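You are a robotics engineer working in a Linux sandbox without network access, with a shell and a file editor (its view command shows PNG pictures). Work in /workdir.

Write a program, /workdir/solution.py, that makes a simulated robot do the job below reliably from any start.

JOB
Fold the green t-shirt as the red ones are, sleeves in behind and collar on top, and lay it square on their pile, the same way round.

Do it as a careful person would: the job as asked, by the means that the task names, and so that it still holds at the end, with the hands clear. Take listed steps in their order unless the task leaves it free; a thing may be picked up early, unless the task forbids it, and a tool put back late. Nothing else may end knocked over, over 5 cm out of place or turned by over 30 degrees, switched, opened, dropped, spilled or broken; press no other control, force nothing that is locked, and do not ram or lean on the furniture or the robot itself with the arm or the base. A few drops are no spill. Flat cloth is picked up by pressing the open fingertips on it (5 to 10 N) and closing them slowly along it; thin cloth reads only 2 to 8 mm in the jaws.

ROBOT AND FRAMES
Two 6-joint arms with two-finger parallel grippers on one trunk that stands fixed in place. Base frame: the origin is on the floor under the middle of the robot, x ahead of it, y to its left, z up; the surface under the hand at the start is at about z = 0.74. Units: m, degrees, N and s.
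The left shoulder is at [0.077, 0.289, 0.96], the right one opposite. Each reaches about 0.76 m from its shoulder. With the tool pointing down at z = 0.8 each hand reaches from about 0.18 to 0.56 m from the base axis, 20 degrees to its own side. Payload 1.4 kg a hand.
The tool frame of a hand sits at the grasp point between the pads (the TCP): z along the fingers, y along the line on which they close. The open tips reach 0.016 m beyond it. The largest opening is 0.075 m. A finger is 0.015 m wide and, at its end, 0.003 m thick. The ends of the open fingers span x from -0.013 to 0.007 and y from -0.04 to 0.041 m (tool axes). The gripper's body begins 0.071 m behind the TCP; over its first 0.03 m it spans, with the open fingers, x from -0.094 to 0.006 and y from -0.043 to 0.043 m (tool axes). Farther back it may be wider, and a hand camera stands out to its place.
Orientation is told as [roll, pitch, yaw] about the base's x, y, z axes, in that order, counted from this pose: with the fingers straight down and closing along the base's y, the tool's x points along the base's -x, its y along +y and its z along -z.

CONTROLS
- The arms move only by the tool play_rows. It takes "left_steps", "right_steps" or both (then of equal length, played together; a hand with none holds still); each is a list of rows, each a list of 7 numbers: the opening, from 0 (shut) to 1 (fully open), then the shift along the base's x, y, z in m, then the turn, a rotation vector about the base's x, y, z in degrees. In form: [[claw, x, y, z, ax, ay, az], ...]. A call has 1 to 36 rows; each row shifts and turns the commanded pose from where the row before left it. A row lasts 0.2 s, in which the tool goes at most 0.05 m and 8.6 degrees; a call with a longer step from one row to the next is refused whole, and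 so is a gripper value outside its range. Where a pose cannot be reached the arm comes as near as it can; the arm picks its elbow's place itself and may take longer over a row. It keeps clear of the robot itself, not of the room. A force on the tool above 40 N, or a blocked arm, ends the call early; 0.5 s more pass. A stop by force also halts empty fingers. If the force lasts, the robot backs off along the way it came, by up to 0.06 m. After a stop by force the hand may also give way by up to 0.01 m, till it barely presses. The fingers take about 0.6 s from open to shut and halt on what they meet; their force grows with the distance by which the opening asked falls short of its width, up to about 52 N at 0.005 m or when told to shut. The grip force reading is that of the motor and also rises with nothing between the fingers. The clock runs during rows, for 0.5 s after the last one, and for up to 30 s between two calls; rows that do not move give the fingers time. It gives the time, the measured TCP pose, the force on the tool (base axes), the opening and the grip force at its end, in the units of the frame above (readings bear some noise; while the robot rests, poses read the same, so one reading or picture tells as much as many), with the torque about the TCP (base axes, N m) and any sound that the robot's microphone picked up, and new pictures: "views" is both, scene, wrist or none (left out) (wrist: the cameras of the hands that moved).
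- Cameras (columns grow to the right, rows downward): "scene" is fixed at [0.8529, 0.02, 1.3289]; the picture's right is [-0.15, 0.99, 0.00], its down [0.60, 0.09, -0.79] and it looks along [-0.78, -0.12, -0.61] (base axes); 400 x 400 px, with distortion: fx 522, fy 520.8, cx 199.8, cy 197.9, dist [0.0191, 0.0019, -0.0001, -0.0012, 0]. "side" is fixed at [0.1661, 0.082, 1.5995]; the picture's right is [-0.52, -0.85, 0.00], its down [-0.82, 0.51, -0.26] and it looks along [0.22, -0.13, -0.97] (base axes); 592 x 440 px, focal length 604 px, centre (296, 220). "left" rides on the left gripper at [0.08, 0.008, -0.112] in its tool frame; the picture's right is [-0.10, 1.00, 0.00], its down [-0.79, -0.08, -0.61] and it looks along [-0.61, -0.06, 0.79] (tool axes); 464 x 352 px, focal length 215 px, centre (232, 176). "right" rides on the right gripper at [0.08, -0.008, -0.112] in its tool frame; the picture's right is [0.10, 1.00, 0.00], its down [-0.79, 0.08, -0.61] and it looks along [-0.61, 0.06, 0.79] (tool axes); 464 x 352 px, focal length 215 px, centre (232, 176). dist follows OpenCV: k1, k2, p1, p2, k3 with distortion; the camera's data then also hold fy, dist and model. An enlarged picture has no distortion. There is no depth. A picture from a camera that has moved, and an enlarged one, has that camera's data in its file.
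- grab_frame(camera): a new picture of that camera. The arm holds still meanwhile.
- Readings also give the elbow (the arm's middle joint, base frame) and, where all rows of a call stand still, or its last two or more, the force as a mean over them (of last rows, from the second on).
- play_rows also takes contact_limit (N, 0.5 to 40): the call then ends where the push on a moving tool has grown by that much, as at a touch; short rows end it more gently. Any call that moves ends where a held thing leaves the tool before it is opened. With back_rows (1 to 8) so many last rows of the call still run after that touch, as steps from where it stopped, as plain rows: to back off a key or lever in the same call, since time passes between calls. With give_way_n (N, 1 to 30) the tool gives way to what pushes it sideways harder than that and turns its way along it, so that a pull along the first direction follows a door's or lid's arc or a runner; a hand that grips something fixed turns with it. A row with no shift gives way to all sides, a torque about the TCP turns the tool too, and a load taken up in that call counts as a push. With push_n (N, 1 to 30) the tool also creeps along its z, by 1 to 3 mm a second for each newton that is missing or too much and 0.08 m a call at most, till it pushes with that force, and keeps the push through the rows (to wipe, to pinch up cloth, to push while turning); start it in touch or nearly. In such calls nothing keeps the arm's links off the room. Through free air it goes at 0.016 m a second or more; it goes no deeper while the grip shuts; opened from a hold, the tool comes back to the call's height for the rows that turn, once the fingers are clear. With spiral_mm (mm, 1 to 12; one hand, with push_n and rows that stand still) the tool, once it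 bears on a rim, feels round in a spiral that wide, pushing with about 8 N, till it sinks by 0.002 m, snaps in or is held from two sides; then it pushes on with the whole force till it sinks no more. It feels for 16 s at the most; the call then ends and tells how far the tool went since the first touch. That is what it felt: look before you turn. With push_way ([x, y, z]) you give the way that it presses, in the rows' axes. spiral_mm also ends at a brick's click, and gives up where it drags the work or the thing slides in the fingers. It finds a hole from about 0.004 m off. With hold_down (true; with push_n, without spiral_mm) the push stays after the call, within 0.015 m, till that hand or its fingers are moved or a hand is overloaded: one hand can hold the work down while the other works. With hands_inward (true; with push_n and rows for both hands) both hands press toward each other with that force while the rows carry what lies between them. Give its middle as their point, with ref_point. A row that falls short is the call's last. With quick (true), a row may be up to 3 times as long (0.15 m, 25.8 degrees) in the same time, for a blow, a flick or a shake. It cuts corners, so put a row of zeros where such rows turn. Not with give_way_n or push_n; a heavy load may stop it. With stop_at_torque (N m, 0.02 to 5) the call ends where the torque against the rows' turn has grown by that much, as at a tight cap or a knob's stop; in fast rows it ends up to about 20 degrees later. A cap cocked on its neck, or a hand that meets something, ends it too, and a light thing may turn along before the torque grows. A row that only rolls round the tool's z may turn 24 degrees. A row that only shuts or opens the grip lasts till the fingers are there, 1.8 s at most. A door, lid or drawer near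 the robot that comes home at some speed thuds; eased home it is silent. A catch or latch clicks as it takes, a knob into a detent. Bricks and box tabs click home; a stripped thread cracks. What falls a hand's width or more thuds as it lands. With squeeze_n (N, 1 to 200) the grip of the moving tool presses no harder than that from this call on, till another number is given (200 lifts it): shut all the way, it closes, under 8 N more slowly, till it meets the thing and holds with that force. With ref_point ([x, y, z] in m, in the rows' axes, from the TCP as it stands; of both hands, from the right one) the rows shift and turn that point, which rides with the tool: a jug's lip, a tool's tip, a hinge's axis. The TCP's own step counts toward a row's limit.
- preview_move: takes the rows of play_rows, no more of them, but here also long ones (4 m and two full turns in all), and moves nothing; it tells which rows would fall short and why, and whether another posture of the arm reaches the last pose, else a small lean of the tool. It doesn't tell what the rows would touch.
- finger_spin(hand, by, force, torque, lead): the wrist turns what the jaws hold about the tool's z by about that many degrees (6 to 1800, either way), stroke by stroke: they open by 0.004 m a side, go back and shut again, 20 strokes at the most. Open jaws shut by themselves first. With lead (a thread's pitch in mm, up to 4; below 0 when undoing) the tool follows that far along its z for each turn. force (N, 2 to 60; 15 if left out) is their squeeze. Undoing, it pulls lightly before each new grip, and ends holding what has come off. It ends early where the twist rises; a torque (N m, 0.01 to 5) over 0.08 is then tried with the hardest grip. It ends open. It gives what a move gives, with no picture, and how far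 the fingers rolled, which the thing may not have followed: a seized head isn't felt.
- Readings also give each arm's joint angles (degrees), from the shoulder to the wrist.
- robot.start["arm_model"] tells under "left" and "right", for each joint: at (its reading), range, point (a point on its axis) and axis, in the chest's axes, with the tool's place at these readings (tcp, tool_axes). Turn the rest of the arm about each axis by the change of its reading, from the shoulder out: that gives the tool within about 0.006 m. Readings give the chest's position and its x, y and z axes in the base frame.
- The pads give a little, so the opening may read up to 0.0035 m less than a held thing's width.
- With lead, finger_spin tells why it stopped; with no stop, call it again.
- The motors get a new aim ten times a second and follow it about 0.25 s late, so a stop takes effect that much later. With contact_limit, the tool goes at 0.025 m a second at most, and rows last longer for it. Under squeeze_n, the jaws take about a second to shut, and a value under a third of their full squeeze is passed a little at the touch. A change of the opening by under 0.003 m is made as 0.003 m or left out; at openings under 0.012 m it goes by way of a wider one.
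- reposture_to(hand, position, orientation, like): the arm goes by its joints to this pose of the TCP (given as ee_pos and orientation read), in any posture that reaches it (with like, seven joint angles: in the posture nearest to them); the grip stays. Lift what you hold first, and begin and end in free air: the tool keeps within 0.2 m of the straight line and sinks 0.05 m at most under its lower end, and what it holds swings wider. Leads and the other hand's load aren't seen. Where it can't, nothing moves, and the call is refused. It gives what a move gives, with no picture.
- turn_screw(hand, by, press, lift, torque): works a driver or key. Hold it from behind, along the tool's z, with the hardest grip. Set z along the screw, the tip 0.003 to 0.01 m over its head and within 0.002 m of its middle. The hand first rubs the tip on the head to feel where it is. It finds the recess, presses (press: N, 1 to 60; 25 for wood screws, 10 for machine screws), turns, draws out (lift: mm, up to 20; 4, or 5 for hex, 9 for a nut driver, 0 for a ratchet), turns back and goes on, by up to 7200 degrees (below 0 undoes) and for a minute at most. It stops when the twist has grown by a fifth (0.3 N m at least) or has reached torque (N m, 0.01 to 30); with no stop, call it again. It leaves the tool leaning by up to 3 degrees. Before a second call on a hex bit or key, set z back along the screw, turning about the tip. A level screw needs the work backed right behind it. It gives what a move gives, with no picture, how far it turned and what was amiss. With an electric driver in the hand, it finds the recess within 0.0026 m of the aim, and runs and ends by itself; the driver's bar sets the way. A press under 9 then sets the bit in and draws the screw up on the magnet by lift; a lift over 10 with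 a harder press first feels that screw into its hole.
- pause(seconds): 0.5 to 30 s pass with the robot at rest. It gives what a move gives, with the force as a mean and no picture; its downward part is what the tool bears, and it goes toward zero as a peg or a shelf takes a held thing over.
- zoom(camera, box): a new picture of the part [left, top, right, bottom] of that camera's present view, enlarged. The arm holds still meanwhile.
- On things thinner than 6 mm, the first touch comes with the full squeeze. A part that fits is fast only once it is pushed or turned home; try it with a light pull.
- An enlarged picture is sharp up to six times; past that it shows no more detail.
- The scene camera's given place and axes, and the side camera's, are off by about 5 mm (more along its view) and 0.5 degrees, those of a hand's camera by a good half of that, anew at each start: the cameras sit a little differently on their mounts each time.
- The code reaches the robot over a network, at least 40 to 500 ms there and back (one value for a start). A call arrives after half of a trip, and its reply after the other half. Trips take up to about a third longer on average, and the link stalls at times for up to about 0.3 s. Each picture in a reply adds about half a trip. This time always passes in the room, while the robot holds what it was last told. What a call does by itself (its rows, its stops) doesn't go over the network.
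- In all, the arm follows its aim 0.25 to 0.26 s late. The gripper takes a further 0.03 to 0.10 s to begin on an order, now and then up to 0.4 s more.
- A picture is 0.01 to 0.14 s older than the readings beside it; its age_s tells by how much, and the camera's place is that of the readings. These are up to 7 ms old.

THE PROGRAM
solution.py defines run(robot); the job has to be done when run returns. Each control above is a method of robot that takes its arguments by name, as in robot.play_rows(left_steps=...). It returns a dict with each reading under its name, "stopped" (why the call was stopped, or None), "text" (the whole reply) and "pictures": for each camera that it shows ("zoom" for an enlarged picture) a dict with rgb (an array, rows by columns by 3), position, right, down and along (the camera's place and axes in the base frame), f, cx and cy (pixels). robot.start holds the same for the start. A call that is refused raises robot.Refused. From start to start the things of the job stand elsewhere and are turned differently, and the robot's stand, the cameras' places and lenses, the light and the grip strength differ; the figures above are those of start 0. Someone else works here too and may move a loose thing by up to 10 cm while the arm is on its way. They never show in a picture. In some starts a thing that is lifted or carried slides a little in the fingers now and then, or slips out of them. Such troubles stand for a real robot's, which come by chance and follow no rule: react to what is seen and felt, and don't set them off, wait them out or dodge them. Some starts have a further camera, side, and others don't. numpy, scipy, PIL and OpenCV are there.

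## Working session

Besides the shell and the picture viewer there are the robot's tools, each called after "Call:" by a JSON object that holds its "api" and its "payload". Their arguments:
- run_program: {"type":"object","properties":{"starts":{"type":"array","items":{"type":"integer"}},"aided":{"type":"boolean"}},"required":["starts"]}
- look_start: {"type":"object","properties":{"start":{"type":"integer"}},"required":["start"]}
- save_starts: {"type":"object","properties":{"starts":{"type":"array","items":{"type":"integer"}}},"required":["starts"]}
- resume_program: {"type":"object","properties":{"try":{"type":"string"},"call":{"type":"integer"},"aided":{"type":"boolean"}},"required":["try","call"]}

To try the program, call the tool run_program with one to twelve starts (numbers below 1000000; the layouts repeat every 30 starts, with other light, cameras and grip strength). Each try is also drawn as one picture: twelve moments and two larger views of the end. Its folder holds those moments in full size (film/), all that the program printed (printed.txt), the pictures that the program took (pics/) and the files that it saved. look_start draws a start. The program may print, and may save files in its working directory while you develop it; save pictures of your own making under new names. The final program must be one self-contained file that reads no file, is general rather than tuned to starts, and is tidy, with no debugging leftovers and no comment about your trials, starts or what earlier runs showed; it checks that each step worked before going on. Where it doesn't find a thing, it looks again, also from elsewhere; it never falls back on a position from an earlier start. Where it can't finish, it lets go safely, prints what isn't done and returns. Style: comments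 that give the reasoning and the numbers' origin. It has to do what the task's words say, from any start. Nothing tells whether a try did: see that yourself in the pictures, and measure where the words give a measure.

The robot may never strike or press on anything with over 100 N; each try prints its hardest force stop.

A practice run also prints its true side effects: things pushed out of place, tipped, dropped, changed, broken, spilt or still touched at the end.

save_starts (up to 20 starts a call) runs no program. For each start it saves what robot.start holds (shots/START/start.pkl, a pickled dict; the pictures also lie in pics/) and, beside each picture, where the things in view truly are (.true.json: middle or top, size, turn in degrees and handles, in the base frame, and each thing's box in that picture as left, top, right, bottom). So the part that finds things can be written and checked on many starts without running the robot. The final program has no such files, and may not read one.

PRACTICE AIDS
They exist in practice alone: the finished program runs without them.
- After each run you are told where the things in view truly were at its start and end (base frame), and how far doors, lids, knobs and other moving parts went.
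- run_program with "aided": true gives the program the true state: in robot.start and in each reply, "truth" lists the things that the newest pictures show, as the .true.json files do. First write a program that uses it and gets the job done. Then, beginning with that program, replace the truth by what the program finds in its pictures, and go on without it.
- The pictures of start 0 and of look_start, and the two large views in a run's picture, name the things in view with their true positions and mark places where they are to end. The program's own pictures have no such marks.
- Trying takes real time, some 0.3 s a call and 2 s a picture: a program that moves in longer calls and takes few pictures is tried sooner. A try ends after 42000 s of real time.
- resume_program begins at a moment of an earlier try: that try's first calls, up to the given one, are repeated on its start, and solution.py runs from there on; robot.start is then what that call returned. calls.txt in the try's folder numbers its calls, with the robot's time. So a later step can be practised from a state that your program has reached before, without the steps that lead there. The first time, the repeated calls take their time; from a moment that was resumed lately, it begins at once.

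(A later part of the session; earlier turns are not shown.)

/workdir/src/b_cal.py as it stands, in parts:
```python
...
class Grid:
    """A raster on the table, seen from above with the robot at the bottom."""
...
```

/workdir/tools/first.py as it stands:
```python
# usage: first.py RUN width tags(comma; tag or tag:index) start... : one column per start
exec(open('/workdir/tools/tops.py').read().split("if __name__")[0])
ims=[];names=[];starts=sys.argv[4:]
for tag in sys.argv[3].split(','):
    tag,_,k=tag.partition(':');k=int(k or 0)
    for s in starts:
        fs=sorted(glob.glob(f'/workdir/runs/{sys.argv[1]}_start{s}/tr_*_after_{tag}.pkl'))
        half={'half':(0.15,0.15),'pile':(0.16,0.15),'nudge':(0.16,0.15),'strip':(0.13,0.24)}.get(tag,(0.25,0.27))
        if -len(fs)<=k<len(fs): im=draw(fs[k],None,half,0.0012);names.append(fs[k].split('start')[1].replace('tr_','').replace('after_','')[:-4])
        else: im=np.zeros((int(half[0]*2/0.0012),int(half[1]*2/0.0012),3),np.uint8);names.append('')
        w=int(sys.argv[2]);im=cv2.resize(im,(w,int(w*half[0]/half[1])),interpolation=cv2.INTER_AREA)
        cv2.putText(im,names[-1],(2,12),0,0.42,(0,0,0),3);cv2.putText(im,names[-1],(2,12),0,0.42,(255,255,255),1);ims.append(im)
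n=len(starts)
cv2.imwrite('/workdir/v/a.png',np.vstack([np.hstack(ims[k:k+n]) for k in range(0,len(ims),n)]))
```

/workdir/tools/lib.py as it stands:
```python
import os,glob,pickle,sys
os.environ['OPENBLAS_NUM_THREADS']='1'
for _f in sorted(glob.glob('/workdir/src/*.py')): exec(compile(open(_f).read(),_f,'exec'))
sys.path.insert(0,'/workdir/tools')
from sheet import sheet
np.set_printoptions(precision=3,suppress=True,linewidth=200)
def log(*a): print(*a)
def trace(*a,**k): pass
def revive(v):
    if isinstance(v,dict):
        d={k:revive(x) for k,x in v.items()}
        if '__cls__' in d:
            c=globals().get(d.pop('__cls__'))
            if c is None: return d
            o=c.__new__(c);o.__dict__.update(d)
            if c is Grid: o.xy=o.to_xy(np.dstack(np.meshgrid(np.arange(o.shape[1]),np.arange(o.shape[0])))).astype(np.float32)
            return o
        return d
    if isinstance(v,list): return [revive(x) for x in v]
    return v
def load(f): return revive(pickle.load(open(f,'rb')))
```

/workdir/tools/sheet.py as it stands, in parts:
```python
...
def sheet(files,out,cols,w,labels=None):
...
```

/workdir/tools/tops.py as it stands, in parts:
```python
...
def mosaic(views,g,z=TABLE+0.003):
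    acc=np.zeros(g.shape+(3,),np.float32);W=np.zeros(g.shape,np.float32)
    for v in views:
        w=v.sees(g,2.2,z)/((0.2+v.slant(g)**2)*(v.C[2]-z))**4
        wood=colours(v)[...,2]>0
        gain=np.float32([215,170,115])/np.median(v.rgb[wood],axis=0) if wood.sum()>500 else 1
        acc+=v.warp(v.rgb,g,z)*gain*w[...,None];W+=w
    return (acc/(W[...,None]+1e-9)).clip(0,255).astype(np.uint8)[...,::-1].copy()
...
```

View /workdir/v/a.png

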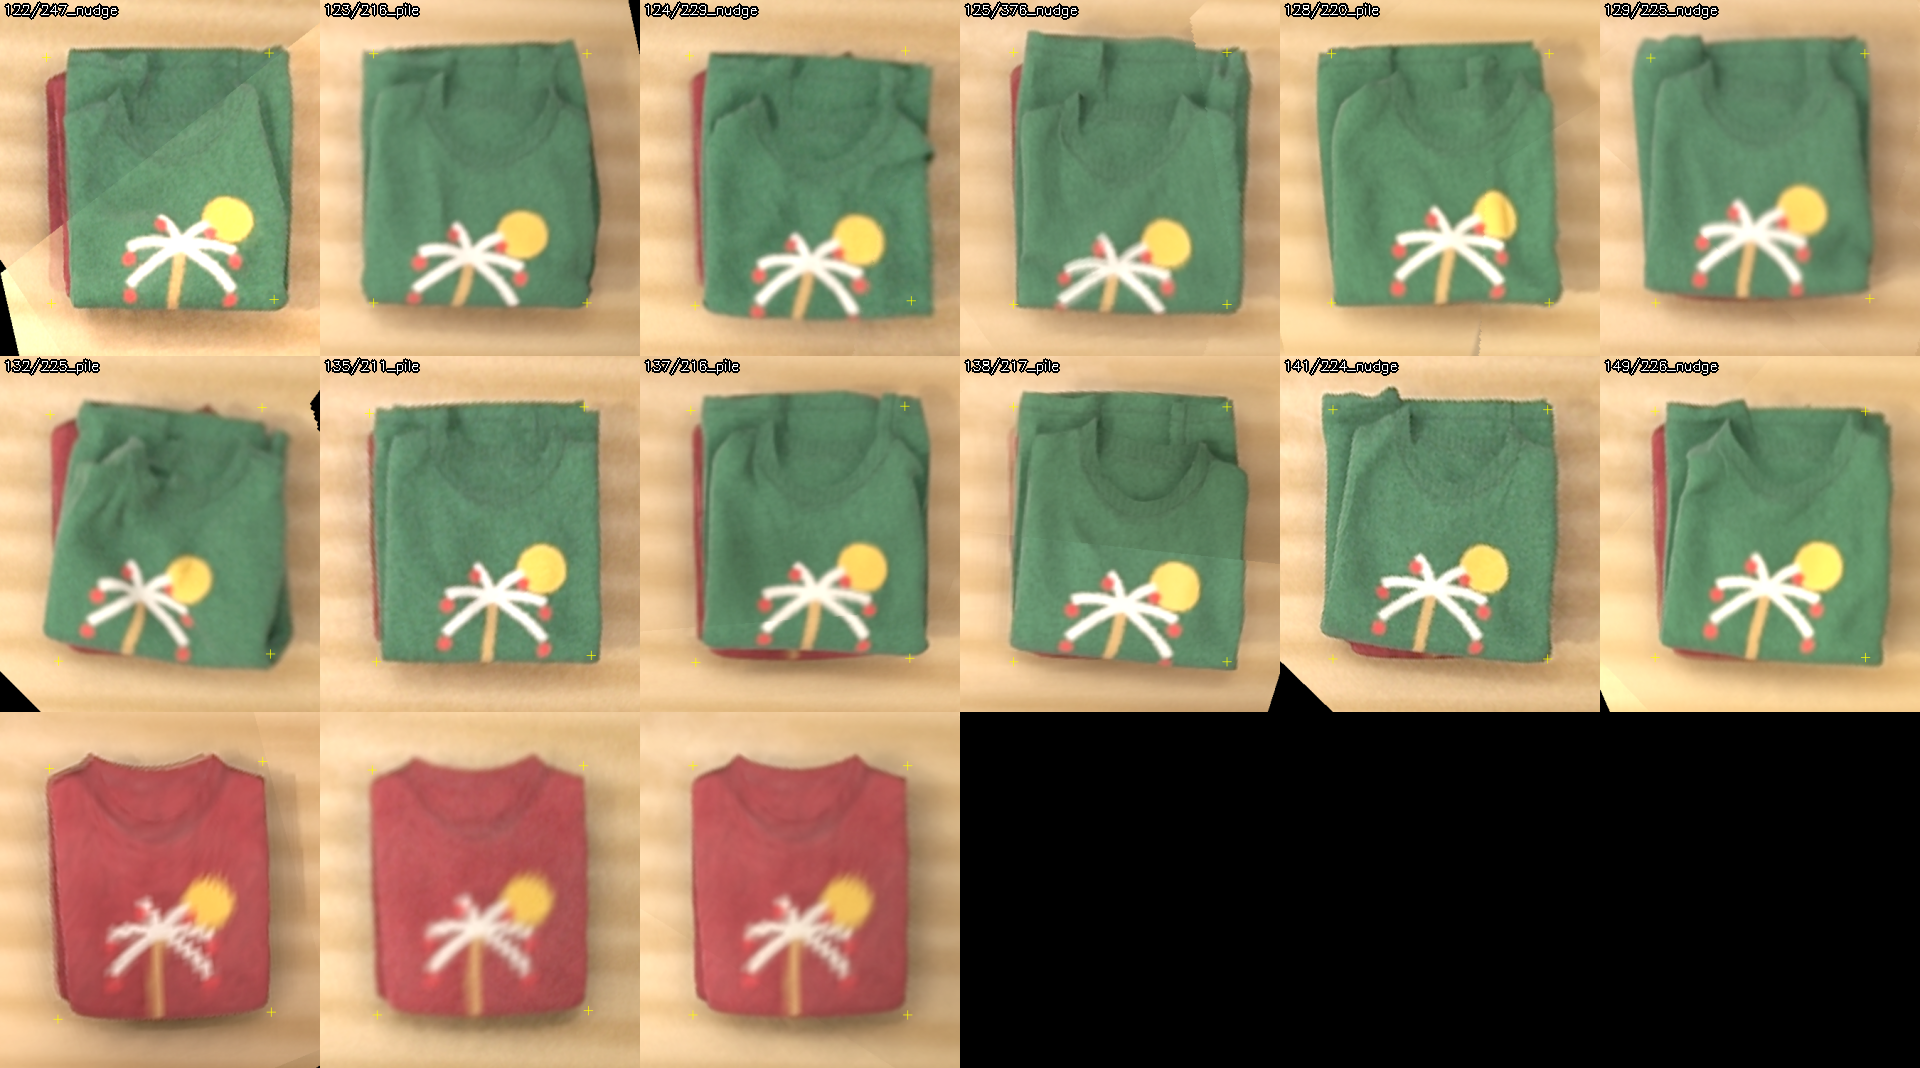

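```bash
cd /workdir; grep -n '"over"' exp/e1[0-6].py exp/e9*.py old/src_02[01]/*.py old/src_01[89]/*.py | grep -i "opt\|dict" | cut -c1-260
```

```text
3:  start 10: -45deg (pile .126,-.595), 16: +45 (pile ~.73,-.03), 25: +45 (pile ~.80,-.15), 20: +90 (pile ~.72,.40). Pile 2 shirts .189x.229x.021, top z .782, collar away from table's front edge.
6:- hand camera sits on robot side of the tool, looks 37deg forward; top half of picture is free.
17:  -> side folds -> half fold -> ONE-handed carry to pile (left arm can't reach it).
old/src_020/f_job.py:330:            ends = {hand: at(strip.world(corner * [-1, 1] + [OPT["over"], 0]), TABLE + OPT["drop"]) for hand, corner in zip(HANDS, pair)}
old/src_021/f_job.py:344:            ends = {hand: at(strip.world(corner * [-1, 1] + [OPT["over"], 0]), TABLE + OPT["drop"]) for hand, corner in zip(HANDS, pair)}
old/src_018/f_job.py:291:            ends = {hand: strip.world(corner * [-1, 1] + [OPT["over"], 0]) for hand, corner in zip(HANDS, pair)}
old/src_019/f_job.py:302:            ends = {hand: strip.world(corner * [-1, 1] + [OPT["over"], 0]) for hand, corner in zip(HANDS, pair)}
```

```bash
cd /workdir; ls runs/028_start144 | head -60; ls runs/028_start144/film
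```

```text
calls.txt
film
film.png
log.txt
pics
printed.txt
s_168_fold_scene.jpg
s_169_fold_side.jpg
s_170_fold_left.jpg
s_171_fold_right.jpg
s_185_fold_scene.jpg
s_186_fold_side.jpg
s_187_fold_left.jpg
s_188_fold_right.jpg
s_206_tow_side.jpg
s_207_tow_right.jpg
solution.py
tr_079_room.pkl
tr_088_after_start.pkl
tr_091_hover.pkl
tr_100_trail.pkl
tr_103_hover.pkl
tr_115_after_spread.pkl
tr_120_hover.pkl
tr_130_after_hem.pkl
tr_135_hover.pkl
tr_145_after_side.pkl
tr_150_hover.pkl
tr_161_after_over.pkl
tr_166_hover.pkl
tr_178_after_strip.pkl
tr_183_hover.pkl
tr_195_after_half.pkl
tr_201_pile.pkl
tr_204_hover.pkl
tr_215_after_pile.pkl
tr_215_pile.pkl
00_0s.png
01_17s.png
02_28s.png
03_49s.png
04_71s.png
05_92s.png
06_103s.png
07_129s.png
08_155s.png
09_178s.png
10_197s.png
11_228s.png
```

```bash
cd /workdir; cat > /tmp/p1.py <<'EOF'
import cv2,glob,numpy as np,sys
rows=[]
for s in sys.argv[2:]:
    d=f'/workdir/runs/{sys.argv[1]}_start{s}/'
    sc=sorted(glob.glob(d+'s_*_fold_scene.jpg'));n=int(sc[-1].split('s_')[-1][:3])
    ims=[cv2.imread(sc[-1])]
    for c in ('left','right'):
        f=sorted(glob.glob(d+f's_*_fold_{c}.jpg'))[-1];ims.append(cv2.imread(f))
    a=ims[0];g=(a[...,1].astype(int)-a[...,2]>10)&(a[...,1].astype(int)-a[...,0]>5);y,x=np.median(np.nonzero(g),axis=1).astype(int)
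    y=np.clip(y-10,70,330);x=np.clip(x,90,310)
    ims[0]=a[y-70:y+70,x-90:x+90]
    rows.append(np.hstack([cv2.resize(np.clip((i/255.)**0.7*270,0,255).astype(np.uint8),(464,352),interpolation=cv2.INTER_CUBIC) for i in ims]))
cv2.imwrite('/workdir/v/a.png',np.vstack(rows))
EOF
python3 /tmp/p1.py 028 144 153 162; cp v/a.png v/b.png; python3 tools/first.py 028 300 half 144 153 162 150 155 146; cp v/a.png v/c.png; python3 tools/first.py 019 300 half 0 4 5 8 13 17 2>&1 | tail -1; python3 -c "
import cv2,numpy as np
a,c=cv2.imread('/workdir/v/a.png'),cv2.imread('/workdir/v/c.png');cv2.imwrite('/workdir/v/a.png',np.vstack([c,a]))"
```

```text
(no output)
```

View /workdir/v/b.png

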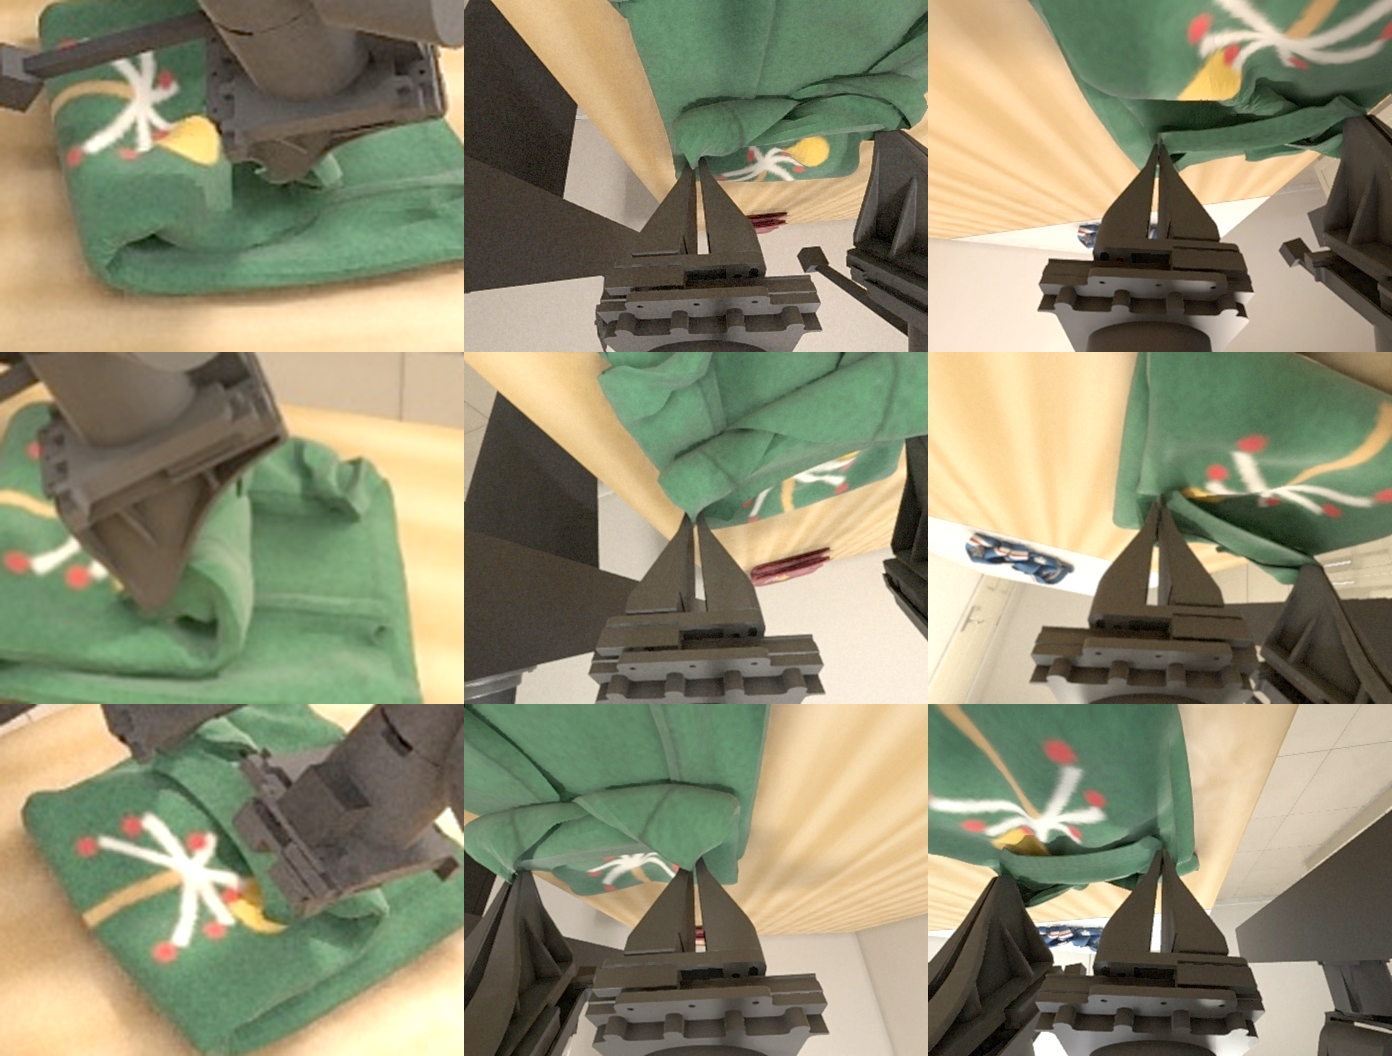

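View /workdir/v/a.png

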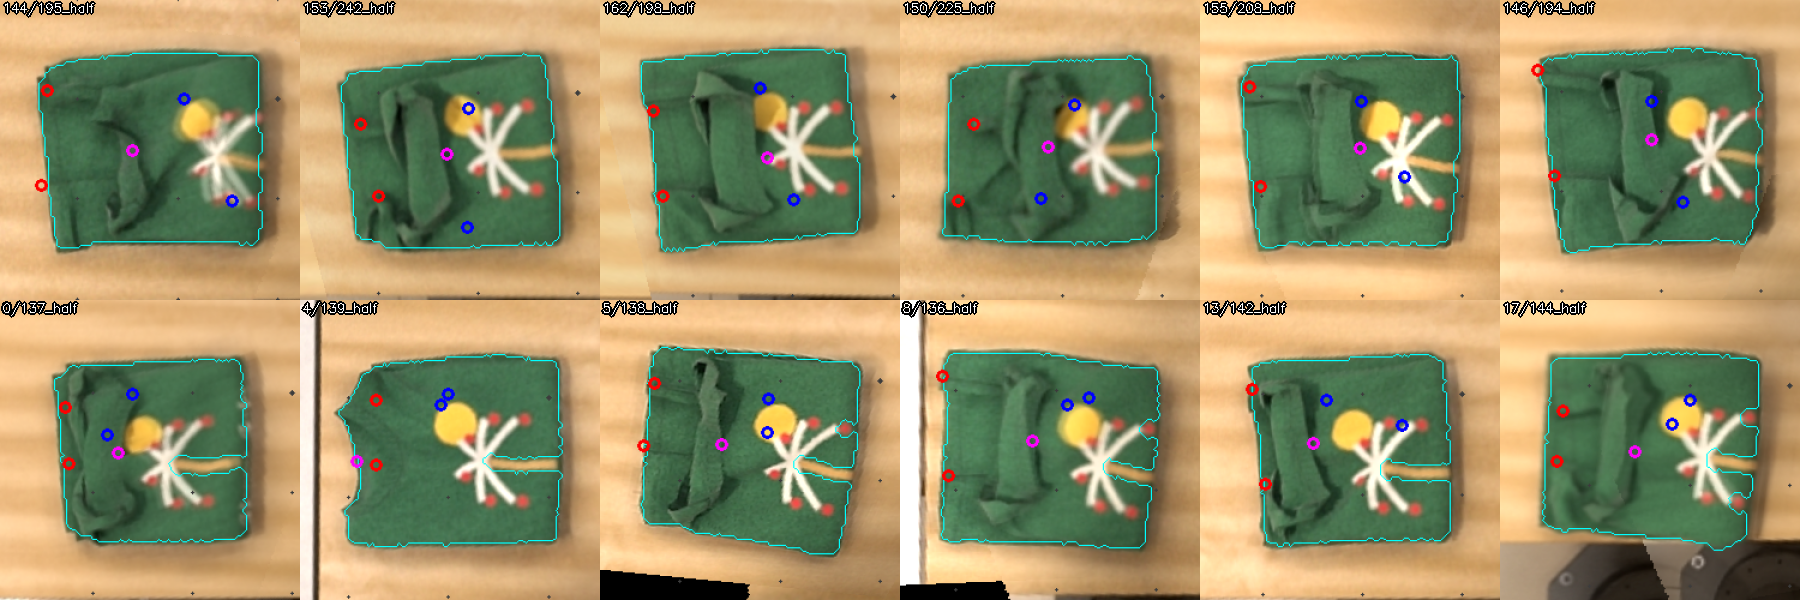

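```bash
cd /workdir; ls runs/019_start0 | grep tr_ | tail -8; grep -n "OPT\b.*=\|OPT.update\|over" exp/e12.py exp/e13.py exp/e14.py | cut -c1-260 | head -20; for r in 018 019 020 021; do for d in runs/${r}_start*; do echo -n "${d#runs/} "; grep -a "# opt\|# OPT\|# variant" $d/log.txt | head -1 | cut -c1-200; echo; done; done | grep -v '^$' | head -50
```

```text
tr_153_after_pile.pkl
tr_153_pile.pkl
tr_155_hover.pkl
tr_162_after_nudge.pkl
tr_162_pile.pkl
tr_164_hover.pkl
tr_171_after_nudge.pkl
tr_171_pile.pkl
exp/e12.py:7:    OPT.update(edge=K%3!=2,edge2=K%2==0,hem=0.022,slack={'left':0.005,'right':(0.045,0.035)[K%2]},drop=(0.012,0.025)[K//2%2],lean=(20,40)[K//4%2],
exp/e12.py:8:               arc=(ROUND,LOWRUN)[K%2],neck=(0.014,0.011)[K//2%2],rise=(0.55,0.7)[K%2],over=0.04,back=(0,0,12)[K%3],
exp/e12.py:10:    J=Job(robot);trace('variant',{k:v for k,v in OPT.items() if k!='arc'},OPT['arc'] is LOWRUN)
exp/e12.py:12:        if len(J.history)>=9 and J.history[-1] not in ('over','strip','half','pile','nudge'): break
exp/e13.py:7:    arc,drop,over=((arc_low(0.78),0.025,0.04),(arc_round(0.5),0.06,0.075),(arc_round(0.42),0.09,0.09))[K%3]
exp/e13.py:8:    OPT.update(root=K%2,flap={'left':(0.005,0.015),'right':((0.035,0.025),(0.041,0.045),(0.048,0.06),(0.035,0.035))[K//3]},lean=(40,40,40,55)[K//3],
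exp/e13.py:9:               flap_arc=arc_low(0.8),arc=arc,drop=drop,over=over)
exp/e13.py:12:        if time.time()-_T0>(6000 if J.last() in ('over','strip','half','pile','nudge') else 4500) and J.last() not in ('pile','nudge'): break
exp/e14.py:10:    rise,drop,over=((0.45,0.05,0.085),(0.45,0.04,0.095),(0.4,0.06,0.105))[K%3]
exp/e14.py:11:    OPT.update(root=1,flap={'left':(0.005,0.015),'right':((0.005,0.025),(0.015,0.025),(0.025,0.03),(0.015,0.02))[K%4]},lean=(0,25)[K//2%2],
exp/e14.py:12:               sleeve=['cuff','shoulder'] if K in (4,9) else ['shoulder','cuff'],flap_arc=arc_low(0.8),arc=arc_round(rise),drop=drop,over=over,lift=LIFTS[K%2],hitch=HITCH[H][:2],slant=HITCH[H][2])
exp/e14.py:15:        if time.time()-_T0>(5400 if J.last() in ('over','strip','half','pile','nudge') else 3900) and J.last() not in ('pile','nudge'): break
018_start0    # variant {'lead': 0.065, 'hem': (0.016, 0.55), 'slack': {'left': 0.025, 'right': 0.045}, 'neck': 0.015, 'rise': 0.6, 'over': 0.0, 'hitch': (0.022, 1, 0.6), 'across': 90, 'straight': 0.24, 'lift': 
018_start1    # variant {'lead': 0.065, 'hem': (0.012, 0.45), 'slack': {'left': 0.025, 'right': 0.045}, 'neck': 0.026, 'rise': 0.6, 'over': 0.0, 'hitch': (0.025, 0.5, 0.7), 'across': 90, 'straight': 0.2, 'lift':
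018_start12    # variant {'lead': 0.065, 'hem': (0.012, 0.45), 'slack': {'left': 0.025, 'right': 0.045}, 'neck': 0.015, 'rise': 0.7, 'over': 0.0, 'hitch': (0.022, 1, 0.6), 'across': 90, 'straight': 0.08, 'lift': 
018_start13    # variant {'lead': 0.025, 'hem': (0.012, 0.45), 'slack': {'left': 0.025, 'right': 0.045}, 'neck': 0.015, 'rise': 0.7, 'over': 0.0, 'hitch': (0.022, 1, 0.6), 'across': 90, 'straight': 0.24, 'lift': 
018_start15    # variant {'lead': 0.025, 'hem': (0.012, 0.45), 'slack': {'left': 0.025, 'right': 0.045}, 'neck': 0.015, 'rise': 0.6, 'over': 0.0, 'hitch': (0.022, 1, 0.6), 'across': 90, 'straight': 0.08, 'lift': 
018_start21    # variant {'lead': 0.065, 'hem': (0.016, 0.55), 'slack': {'left': 0.025, 'right': 0.045}, 'neck': 0.026, 'rise': 0.8, 'over': 0.0, 'hitch': (0.022, 1, 0.6), 'across': 90, 'straight': 0.16, 'lift': 
018_start24    # variant {'lead': 0.025, 'hem': (0.016, 0.55), 'slack': {'left': 0.025, 'right': 0.045}, 'neck': 0.026, 'rise': 0.7, 'over': 0.0, 'hitch': (0.025, 0, 0.7), 'across': 90, 'straight': 0.24, 'lift': 
018_start3    # variant {'lead': 0.025, 'hem': (0.016, 0.55), 'slack': {'left': 0.025, 'right': 0.045}, 'neck': 0.015, 'rise': 0.8, 'over': 0.0, 'hitch': (0.022, 1, 0.6), 'across': 90, 'straight': 0.24, 'lift': 
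018_start4    # variant {'lead': 0.025, 'hem': (0.016, 0.55), 'slack': {'left': 0.025, 'right': 0.045}, 'neck': 0.015, 'rise': 0.6, 'over': 0.0, 'hitch': (0.03, 1, 0.7), 'across': 90, 'straight': 0.16, 'lift': 0
018_start5    # variant {'lead': 0.065, 'hem': (0.016, 0.55), 'slack': {'left': 0.025, 'right': 0.045}, 'neck': 0.015, 'rise': 0.7, 'over': 0.0, 'hitch': (0.022, 1, 0.6), 'across': 90, 'straight': 0.24, 'lift': 
018_start8    # variant {'lead': 0.065, 'hem': (0.012, 0.45), 'slack': {'left': 0.025, 'right': 0.045}, 'neck': 0.015, 'rise': 0.8, 'over': 0.0, 'hitch': (0.022, 1, 0.6), 'across': 90, 'straight': 0.0, 'lift': 0
018_start9    # variant {'lead': 0.025, 'hem': (0.012, 0.45), 'slack': {'left': 0.025, 'right': 0.045}, 'neck': 0.026, 'rise': 0.8, 'over': 0.0, 'hitch': (0.03, 1, 0.6), 'across': 0, 'straight': 0.16, 'lift': 0.
019_start0    # variant {'edge': True, 'edge2': True, 'hem': 0.022, 'slack': {'left': 0.005, 'right': 0.045}, 'drop': 0.012, 'lean': 20, 'neck': 0.014, 'rise': 0.55, 'over': 0.04, 'back': 0, 'straight': 0.24, 'l
019_start1    # variant {'edge': True, 'edge2': False, 'hem': 0.022, 'slack': {'left': 0.005, 'right': 0.035}, 'drop': 0.025, 'lean': 20, 'neck': 0.011, 'rise': 0.7, 'over': 0.04, 'back': 0, 'straight': 0.12, 'l
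019_start12    # variant {'edge': False, 'edge2': True, 'hem': 0.022, 'slack': {'left': 0.005, 'right': 0.045}, 'drop': 0.025, 'lean': 20, 'neck': 0.011, 'rise': 0.55, 'over': 0.04, 'back': 12, 'straight': 0.24, 
019_start13    # variant {'edge': False, 'edge2': True, 'hem': 0.022, 'slack': {'left': 0.005, 'right': 0.045}, 'drop': 0.012, 'lean': 20, 'neck': 0.014, 'rise': 0.55, 'over': 0.04, 'back': 12, 'straight': 0.24, 
019_start17    # variant {'edge': True, 'edge2': False, 'hem': 0.022, 'slack': {'left': 0.005, 'right': 0.035}, 'drop': 0.012, 'lean': 20, 'neck': 0.014, 'rise': 0.7, 'over': 0.04, 'back': 0, 'straight': 0.12, 'l
019_start2    # variant {'edge': False, 'edge2': False, 'hem': 0.022, 'slack': {'left': 0.005, 'right': 0.035}, 'drop': 0.025, 'lean': 20, 'neck': 0.011, 'rise': 0.7, 'over': 0.04, 'back': 12, 'straight': 0.12, 
019_start27    # variant {'edge': True, 'edge2': True, 'hem': 0.022, 'slack': {'left': 0.005, 'right': 0.045}, 'drop': 0.025, 'lean': 20, 'neck': 0.011, 'rise': 0.55, 'over': 0.04, 'back': 0, 'straight': 0.12, 'l
019_start3    # variant {'edge': True, 'edge2': False, 'hem': 0.022, 'slack': {'left': 0.005, 'right': 0.035}, 'drop': 0.012, 'lean': 20, 'neck': 0.014, 'rise': 0.7, 'over': 0.04, 'back': 0, 'straight': 0.24, 'l
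019_start4    # variant {'edge': True, 'edge2': True, 'hem': 0.022, 'slack': {'left': 0.005, 'right': 0.045}, 'drop': 0.025, 'lean': 40, 'neck': 0.011, 'rise': 0.55, 'over': 0.04, 'back': 0, 'straight': 0.24, 'l
019_start5    # variant {'edge': False, 'edge2': False, 'hem': 0.022, 'slack': {'left': 0.005, 'right': 0.035}, 'drop': 0.012, 'lean': 40, 'neck': 0.014, 'rise': 0.7, 'over': 0.04, 'back': 12, 'straight': 0.12, 
019_start8    # variant {'edge': True, 'edge2': False, 'hem': 0.022, 'slack': {'left': 0.005, 'right': 0.035}, 'drop': 0.025, 'lean': 40, 'neck': 0.011, 'rise': 0.7, 'over': 0.04, 'back': 0, 'straight': 0.24, 'l
019_start9    # variant {'edge': True, 'edge2': True, 'hem': 0.022, 'slack': {'left': 0.005, 'right': 0.045}, 'drop': 0.012, 'lean': 40, 'neck': 0.014, 'rise': 0.55, 'over': 0.04, 'back': 0, 'straight': 0.12, 'l
020_start32    # variant 11 {'root': 1, 'flap': {'left': (0.005, 0.015), 'right': (0.035, 0.035)}, 'lean': 55, 'drop': 0.09, 'over': 0.09}
020_start36    # variant 0 {'root': 0, 'flap': {'left': (0.005, 0.015), 'right': (0.035, 0.025)}, 'lean': 40, 'drop': 0.025, 'over': 0.04}
020_start37    # variant 1 {'root': 1, 'flap': {'left': (0.005, 0.015), 'right': (0.035, 0.025)}, 'lean': 40, 'drop': 0.06, 'over': 0.075}
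020_start41    # variant 2 {'root': 0, 'flap': {'left': (0.005, 0.015), 'right': (0.035, 0.025)}, 'lean': 40, 'drop': 0.09, 'over': 0.09}
020_start44    # variant 3 {'root': 1, 'flap': {'left': (0.005, 0.015), 'right': (0.041, 0.045)}, 'lean': 40, 'drop': 0.025, 'over': 0.04}
020_start48    # variant 4 {'root': 0, 'flap': {'left': (0.005, 0.015), 'right': (0.041, 0.045)}, 'lean': 40, 'drop': 0.06, 'over': 0.075}
020_start49    # variant 5 {'root': 1, 'flap': {'left': (0.005, 0.015), 'right': (0.041, 0.045)}, 'lean': 40, 'drop': 0.09, 'over': 0.09}
020_start52    # variant 6 {'root': 0, 'flap': {'left': (0.005, 0.015), 'right': (0.048, 0.06)}, 'lean': 40, 'drop': 0.025, 'over': 0.04}
020_start53    # variant 7 {'root': 1, 'flap': {'left': (0.005, 0.015), 'right': (0.048, 0.06)}, 'lean': 40, 'drop': 0.06, 'over': 0.075}
020_start56    # variant 8 {'root': 0, 'flap': {'left': (0.005, 0.015), 'right': (0.048, 0.06)}, 'lean': 40, 'drop': 0.09, 'over': 0.09}
020_start58    # variant 9 {'root': 1, 'flap': {'left': (0.005, 0.015), 'right': (0.035, 0.035)}, 'lean': 55, 'drop': 0.025, 'over': 0.04}
020_start59    # variant 10 {'root': 0, 'flap': {'left': (0.005, 0.015), 'right': (0.035, 0.035)}, 'lean': 55, 'drop': 0.06, 'over': 0.075}
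021_start1    # variant 3 {'root': 1, 'flap': {'left': (0.005, 0.015), 'right': (0.015, 0.02)}, 'lean': 25, 'sleeve': ['shoulder', 'cuff'], 'drop': 0.05, 'over': 0.085, 'lift': ([0, 0.03, 0.12, 0.2, 0.3, 0.42], 
021_start27    # variant 10 {'root': 1, 'flap': {'left': (0.005, 0.015), 'right': (0.025, 0.03)}, 'lean': 25, 'sleeve': ['shoulder', 'cuff'], 'drop': 0.04, 'over': 0.095, 'lift': ([0, 0.03, 0.12, 0.2, 0.3, 0.4], 
021_start32    # variant 11 {'root': 1, 'flap': {'left': (0.005, 0.015), 'right': (0.015, 0.02)}, 'lean': 25, 'sleeve': ['shoulder', 'cuff'], 'drop': 0.06, 'over': 0.105, 'lift': ([0, 0.03, 0.12, 0.2, 0.3, 0.42],
021_start33    # variant 8 {'root': 1, 'flap': {'left': (0.005, 0.015), 'right': (0.005, 0.025)}, 'lean': 0, 'sleeve': ['shoulder', 'cuff'], 'drop': 0.06, 'over': 0.105, 'lift': ([0, 0.03, 0.12, 0.2, 0.3, 0.4], [
021_start34    # variant 5 {'root': 1, 'flap': {'left': (0.005, 0.015), 'right': (0.015, 0.025)}, 'lean': 0, 'sleeve': ['shoulder', 'cuff'], 'drop': 0.06, 'over': 0.105, 'lift': ([0, 0.03, 0.12, 0.2, 0.3, 0.42], 
021_start38    # variant 9 {'root': 1, 'flap': {'left': (0.005, 0.015), 'right': (0.015, 0.025)}, 'lean': 0, 'sleeve': ['cuff', 'shoulder'], 'drop': 0.05, 'over': 0.085, 'lift': ([0, 0.03, 0.12, 0.2, 0.3, 0.42], 
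021_start39    # variant 6 {'root': 1, 'flap': {'left': (0.005, 0.015), 'right': (0.025, 0.03)}, 'lean': 25, 'sleeve': ['shoulder', 'cuff'], 'drop': 0.05, 'over': 0.085, 'lift': ([0, 0.03, 0.12, 0.2, 0.3, 0.4], [
021_start47    # variant 7 {'root': 1, 'flap': {'left': (0.005, 0.015), 'right': (0.015, 0.02)}, 'lean': 25, 'sleeve': ['shoulder', 'cuff'], 'drop': 0.04, 'over': 0.095, 'lift': ([0, 0.03, 0.12, 0.2, 0.3, 0.42], 
021_start48    # variant 0 {'root': 1, 'flap': {'left': (0.005, 0.015), 'right': (0.005, 0.025)}, 'lean': 0, 'sleeve': ['shoulder', 'cuff'], 'drop': 0.05, 'over': 0.085, 'lift': ([0, 0.03, 0.12, 0.2, 0.3, 0.4], [
021_start49    # variant 1 {'root': 1, 'flap': {'left': (0.005, 0.015), 'right': (0.015, 0.025)}, 'lean': 0, 'sleeve': ['shoulder', 'cuff'], 'drop': 0.04, 'over': 0.095, 'lift': ([0, 0.03, 0.12, 0.2, 0.3, 0.42], 
021_start5    # variant 4 {'root': 1, 'flap': {'left': (0.005, 0.015), 'right': (0.005, 0.025)}, 'lean': 0, 'sleeve': ['cuff', 'shoulder'], 'drop': 0.04, 'over': 0.095, 'lift': ([0, 0.03, 0.12, 0.2, 0.3, 0.4], [
021_start56    # variant 2 {'root': 1, 'flap': {'left': (0.005, 0.015), 'right': (0.025, 0.03)}, 'lean': 25, 'sleeve': ['shoulder', 'cuff'], 'drop': 0.06, 'over': 0.105, 'lift': ([0, 0.03, 0.12, 0.2, 0.3, 0.4], [
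```

```bash
cd /workdir; cat > /tmp/p2.py <<'EOF'
exec(open('/workdir/tools/tops.py').read().split("if __name__")[0])
ims=[];names=[]
for r,ss in (('019',(0,4,13)),('018',(15,24,1,9,5,8,13)),('020',(37,48))):
  for s in ss:
    fs=sorted(glob.glob(f'/workdir/runs/{r}_start{s}/tr_*_after_pile.pkl'))
    if not fs: continue
    f=fs[0];d=load(f);o=d['outline'];c=(o.max(0)+o.min(0))/2;g=Grid(c,(0.16,0.14),0.0007)
    im=mosaic(d['views'],g,d.get('z',0.795));im=np.clip((im/255.)**0.75*270,0,255).astype(np.uint8)
    ims.append(im);names.append(f'{r}/{s} L{np.ptp(o[:,0]):.3f}')
sheet(ims,'/workdir/v/a.png',6,300,names)
EOF
python3 /tmp/p2.py
```

```text
(no output)
```

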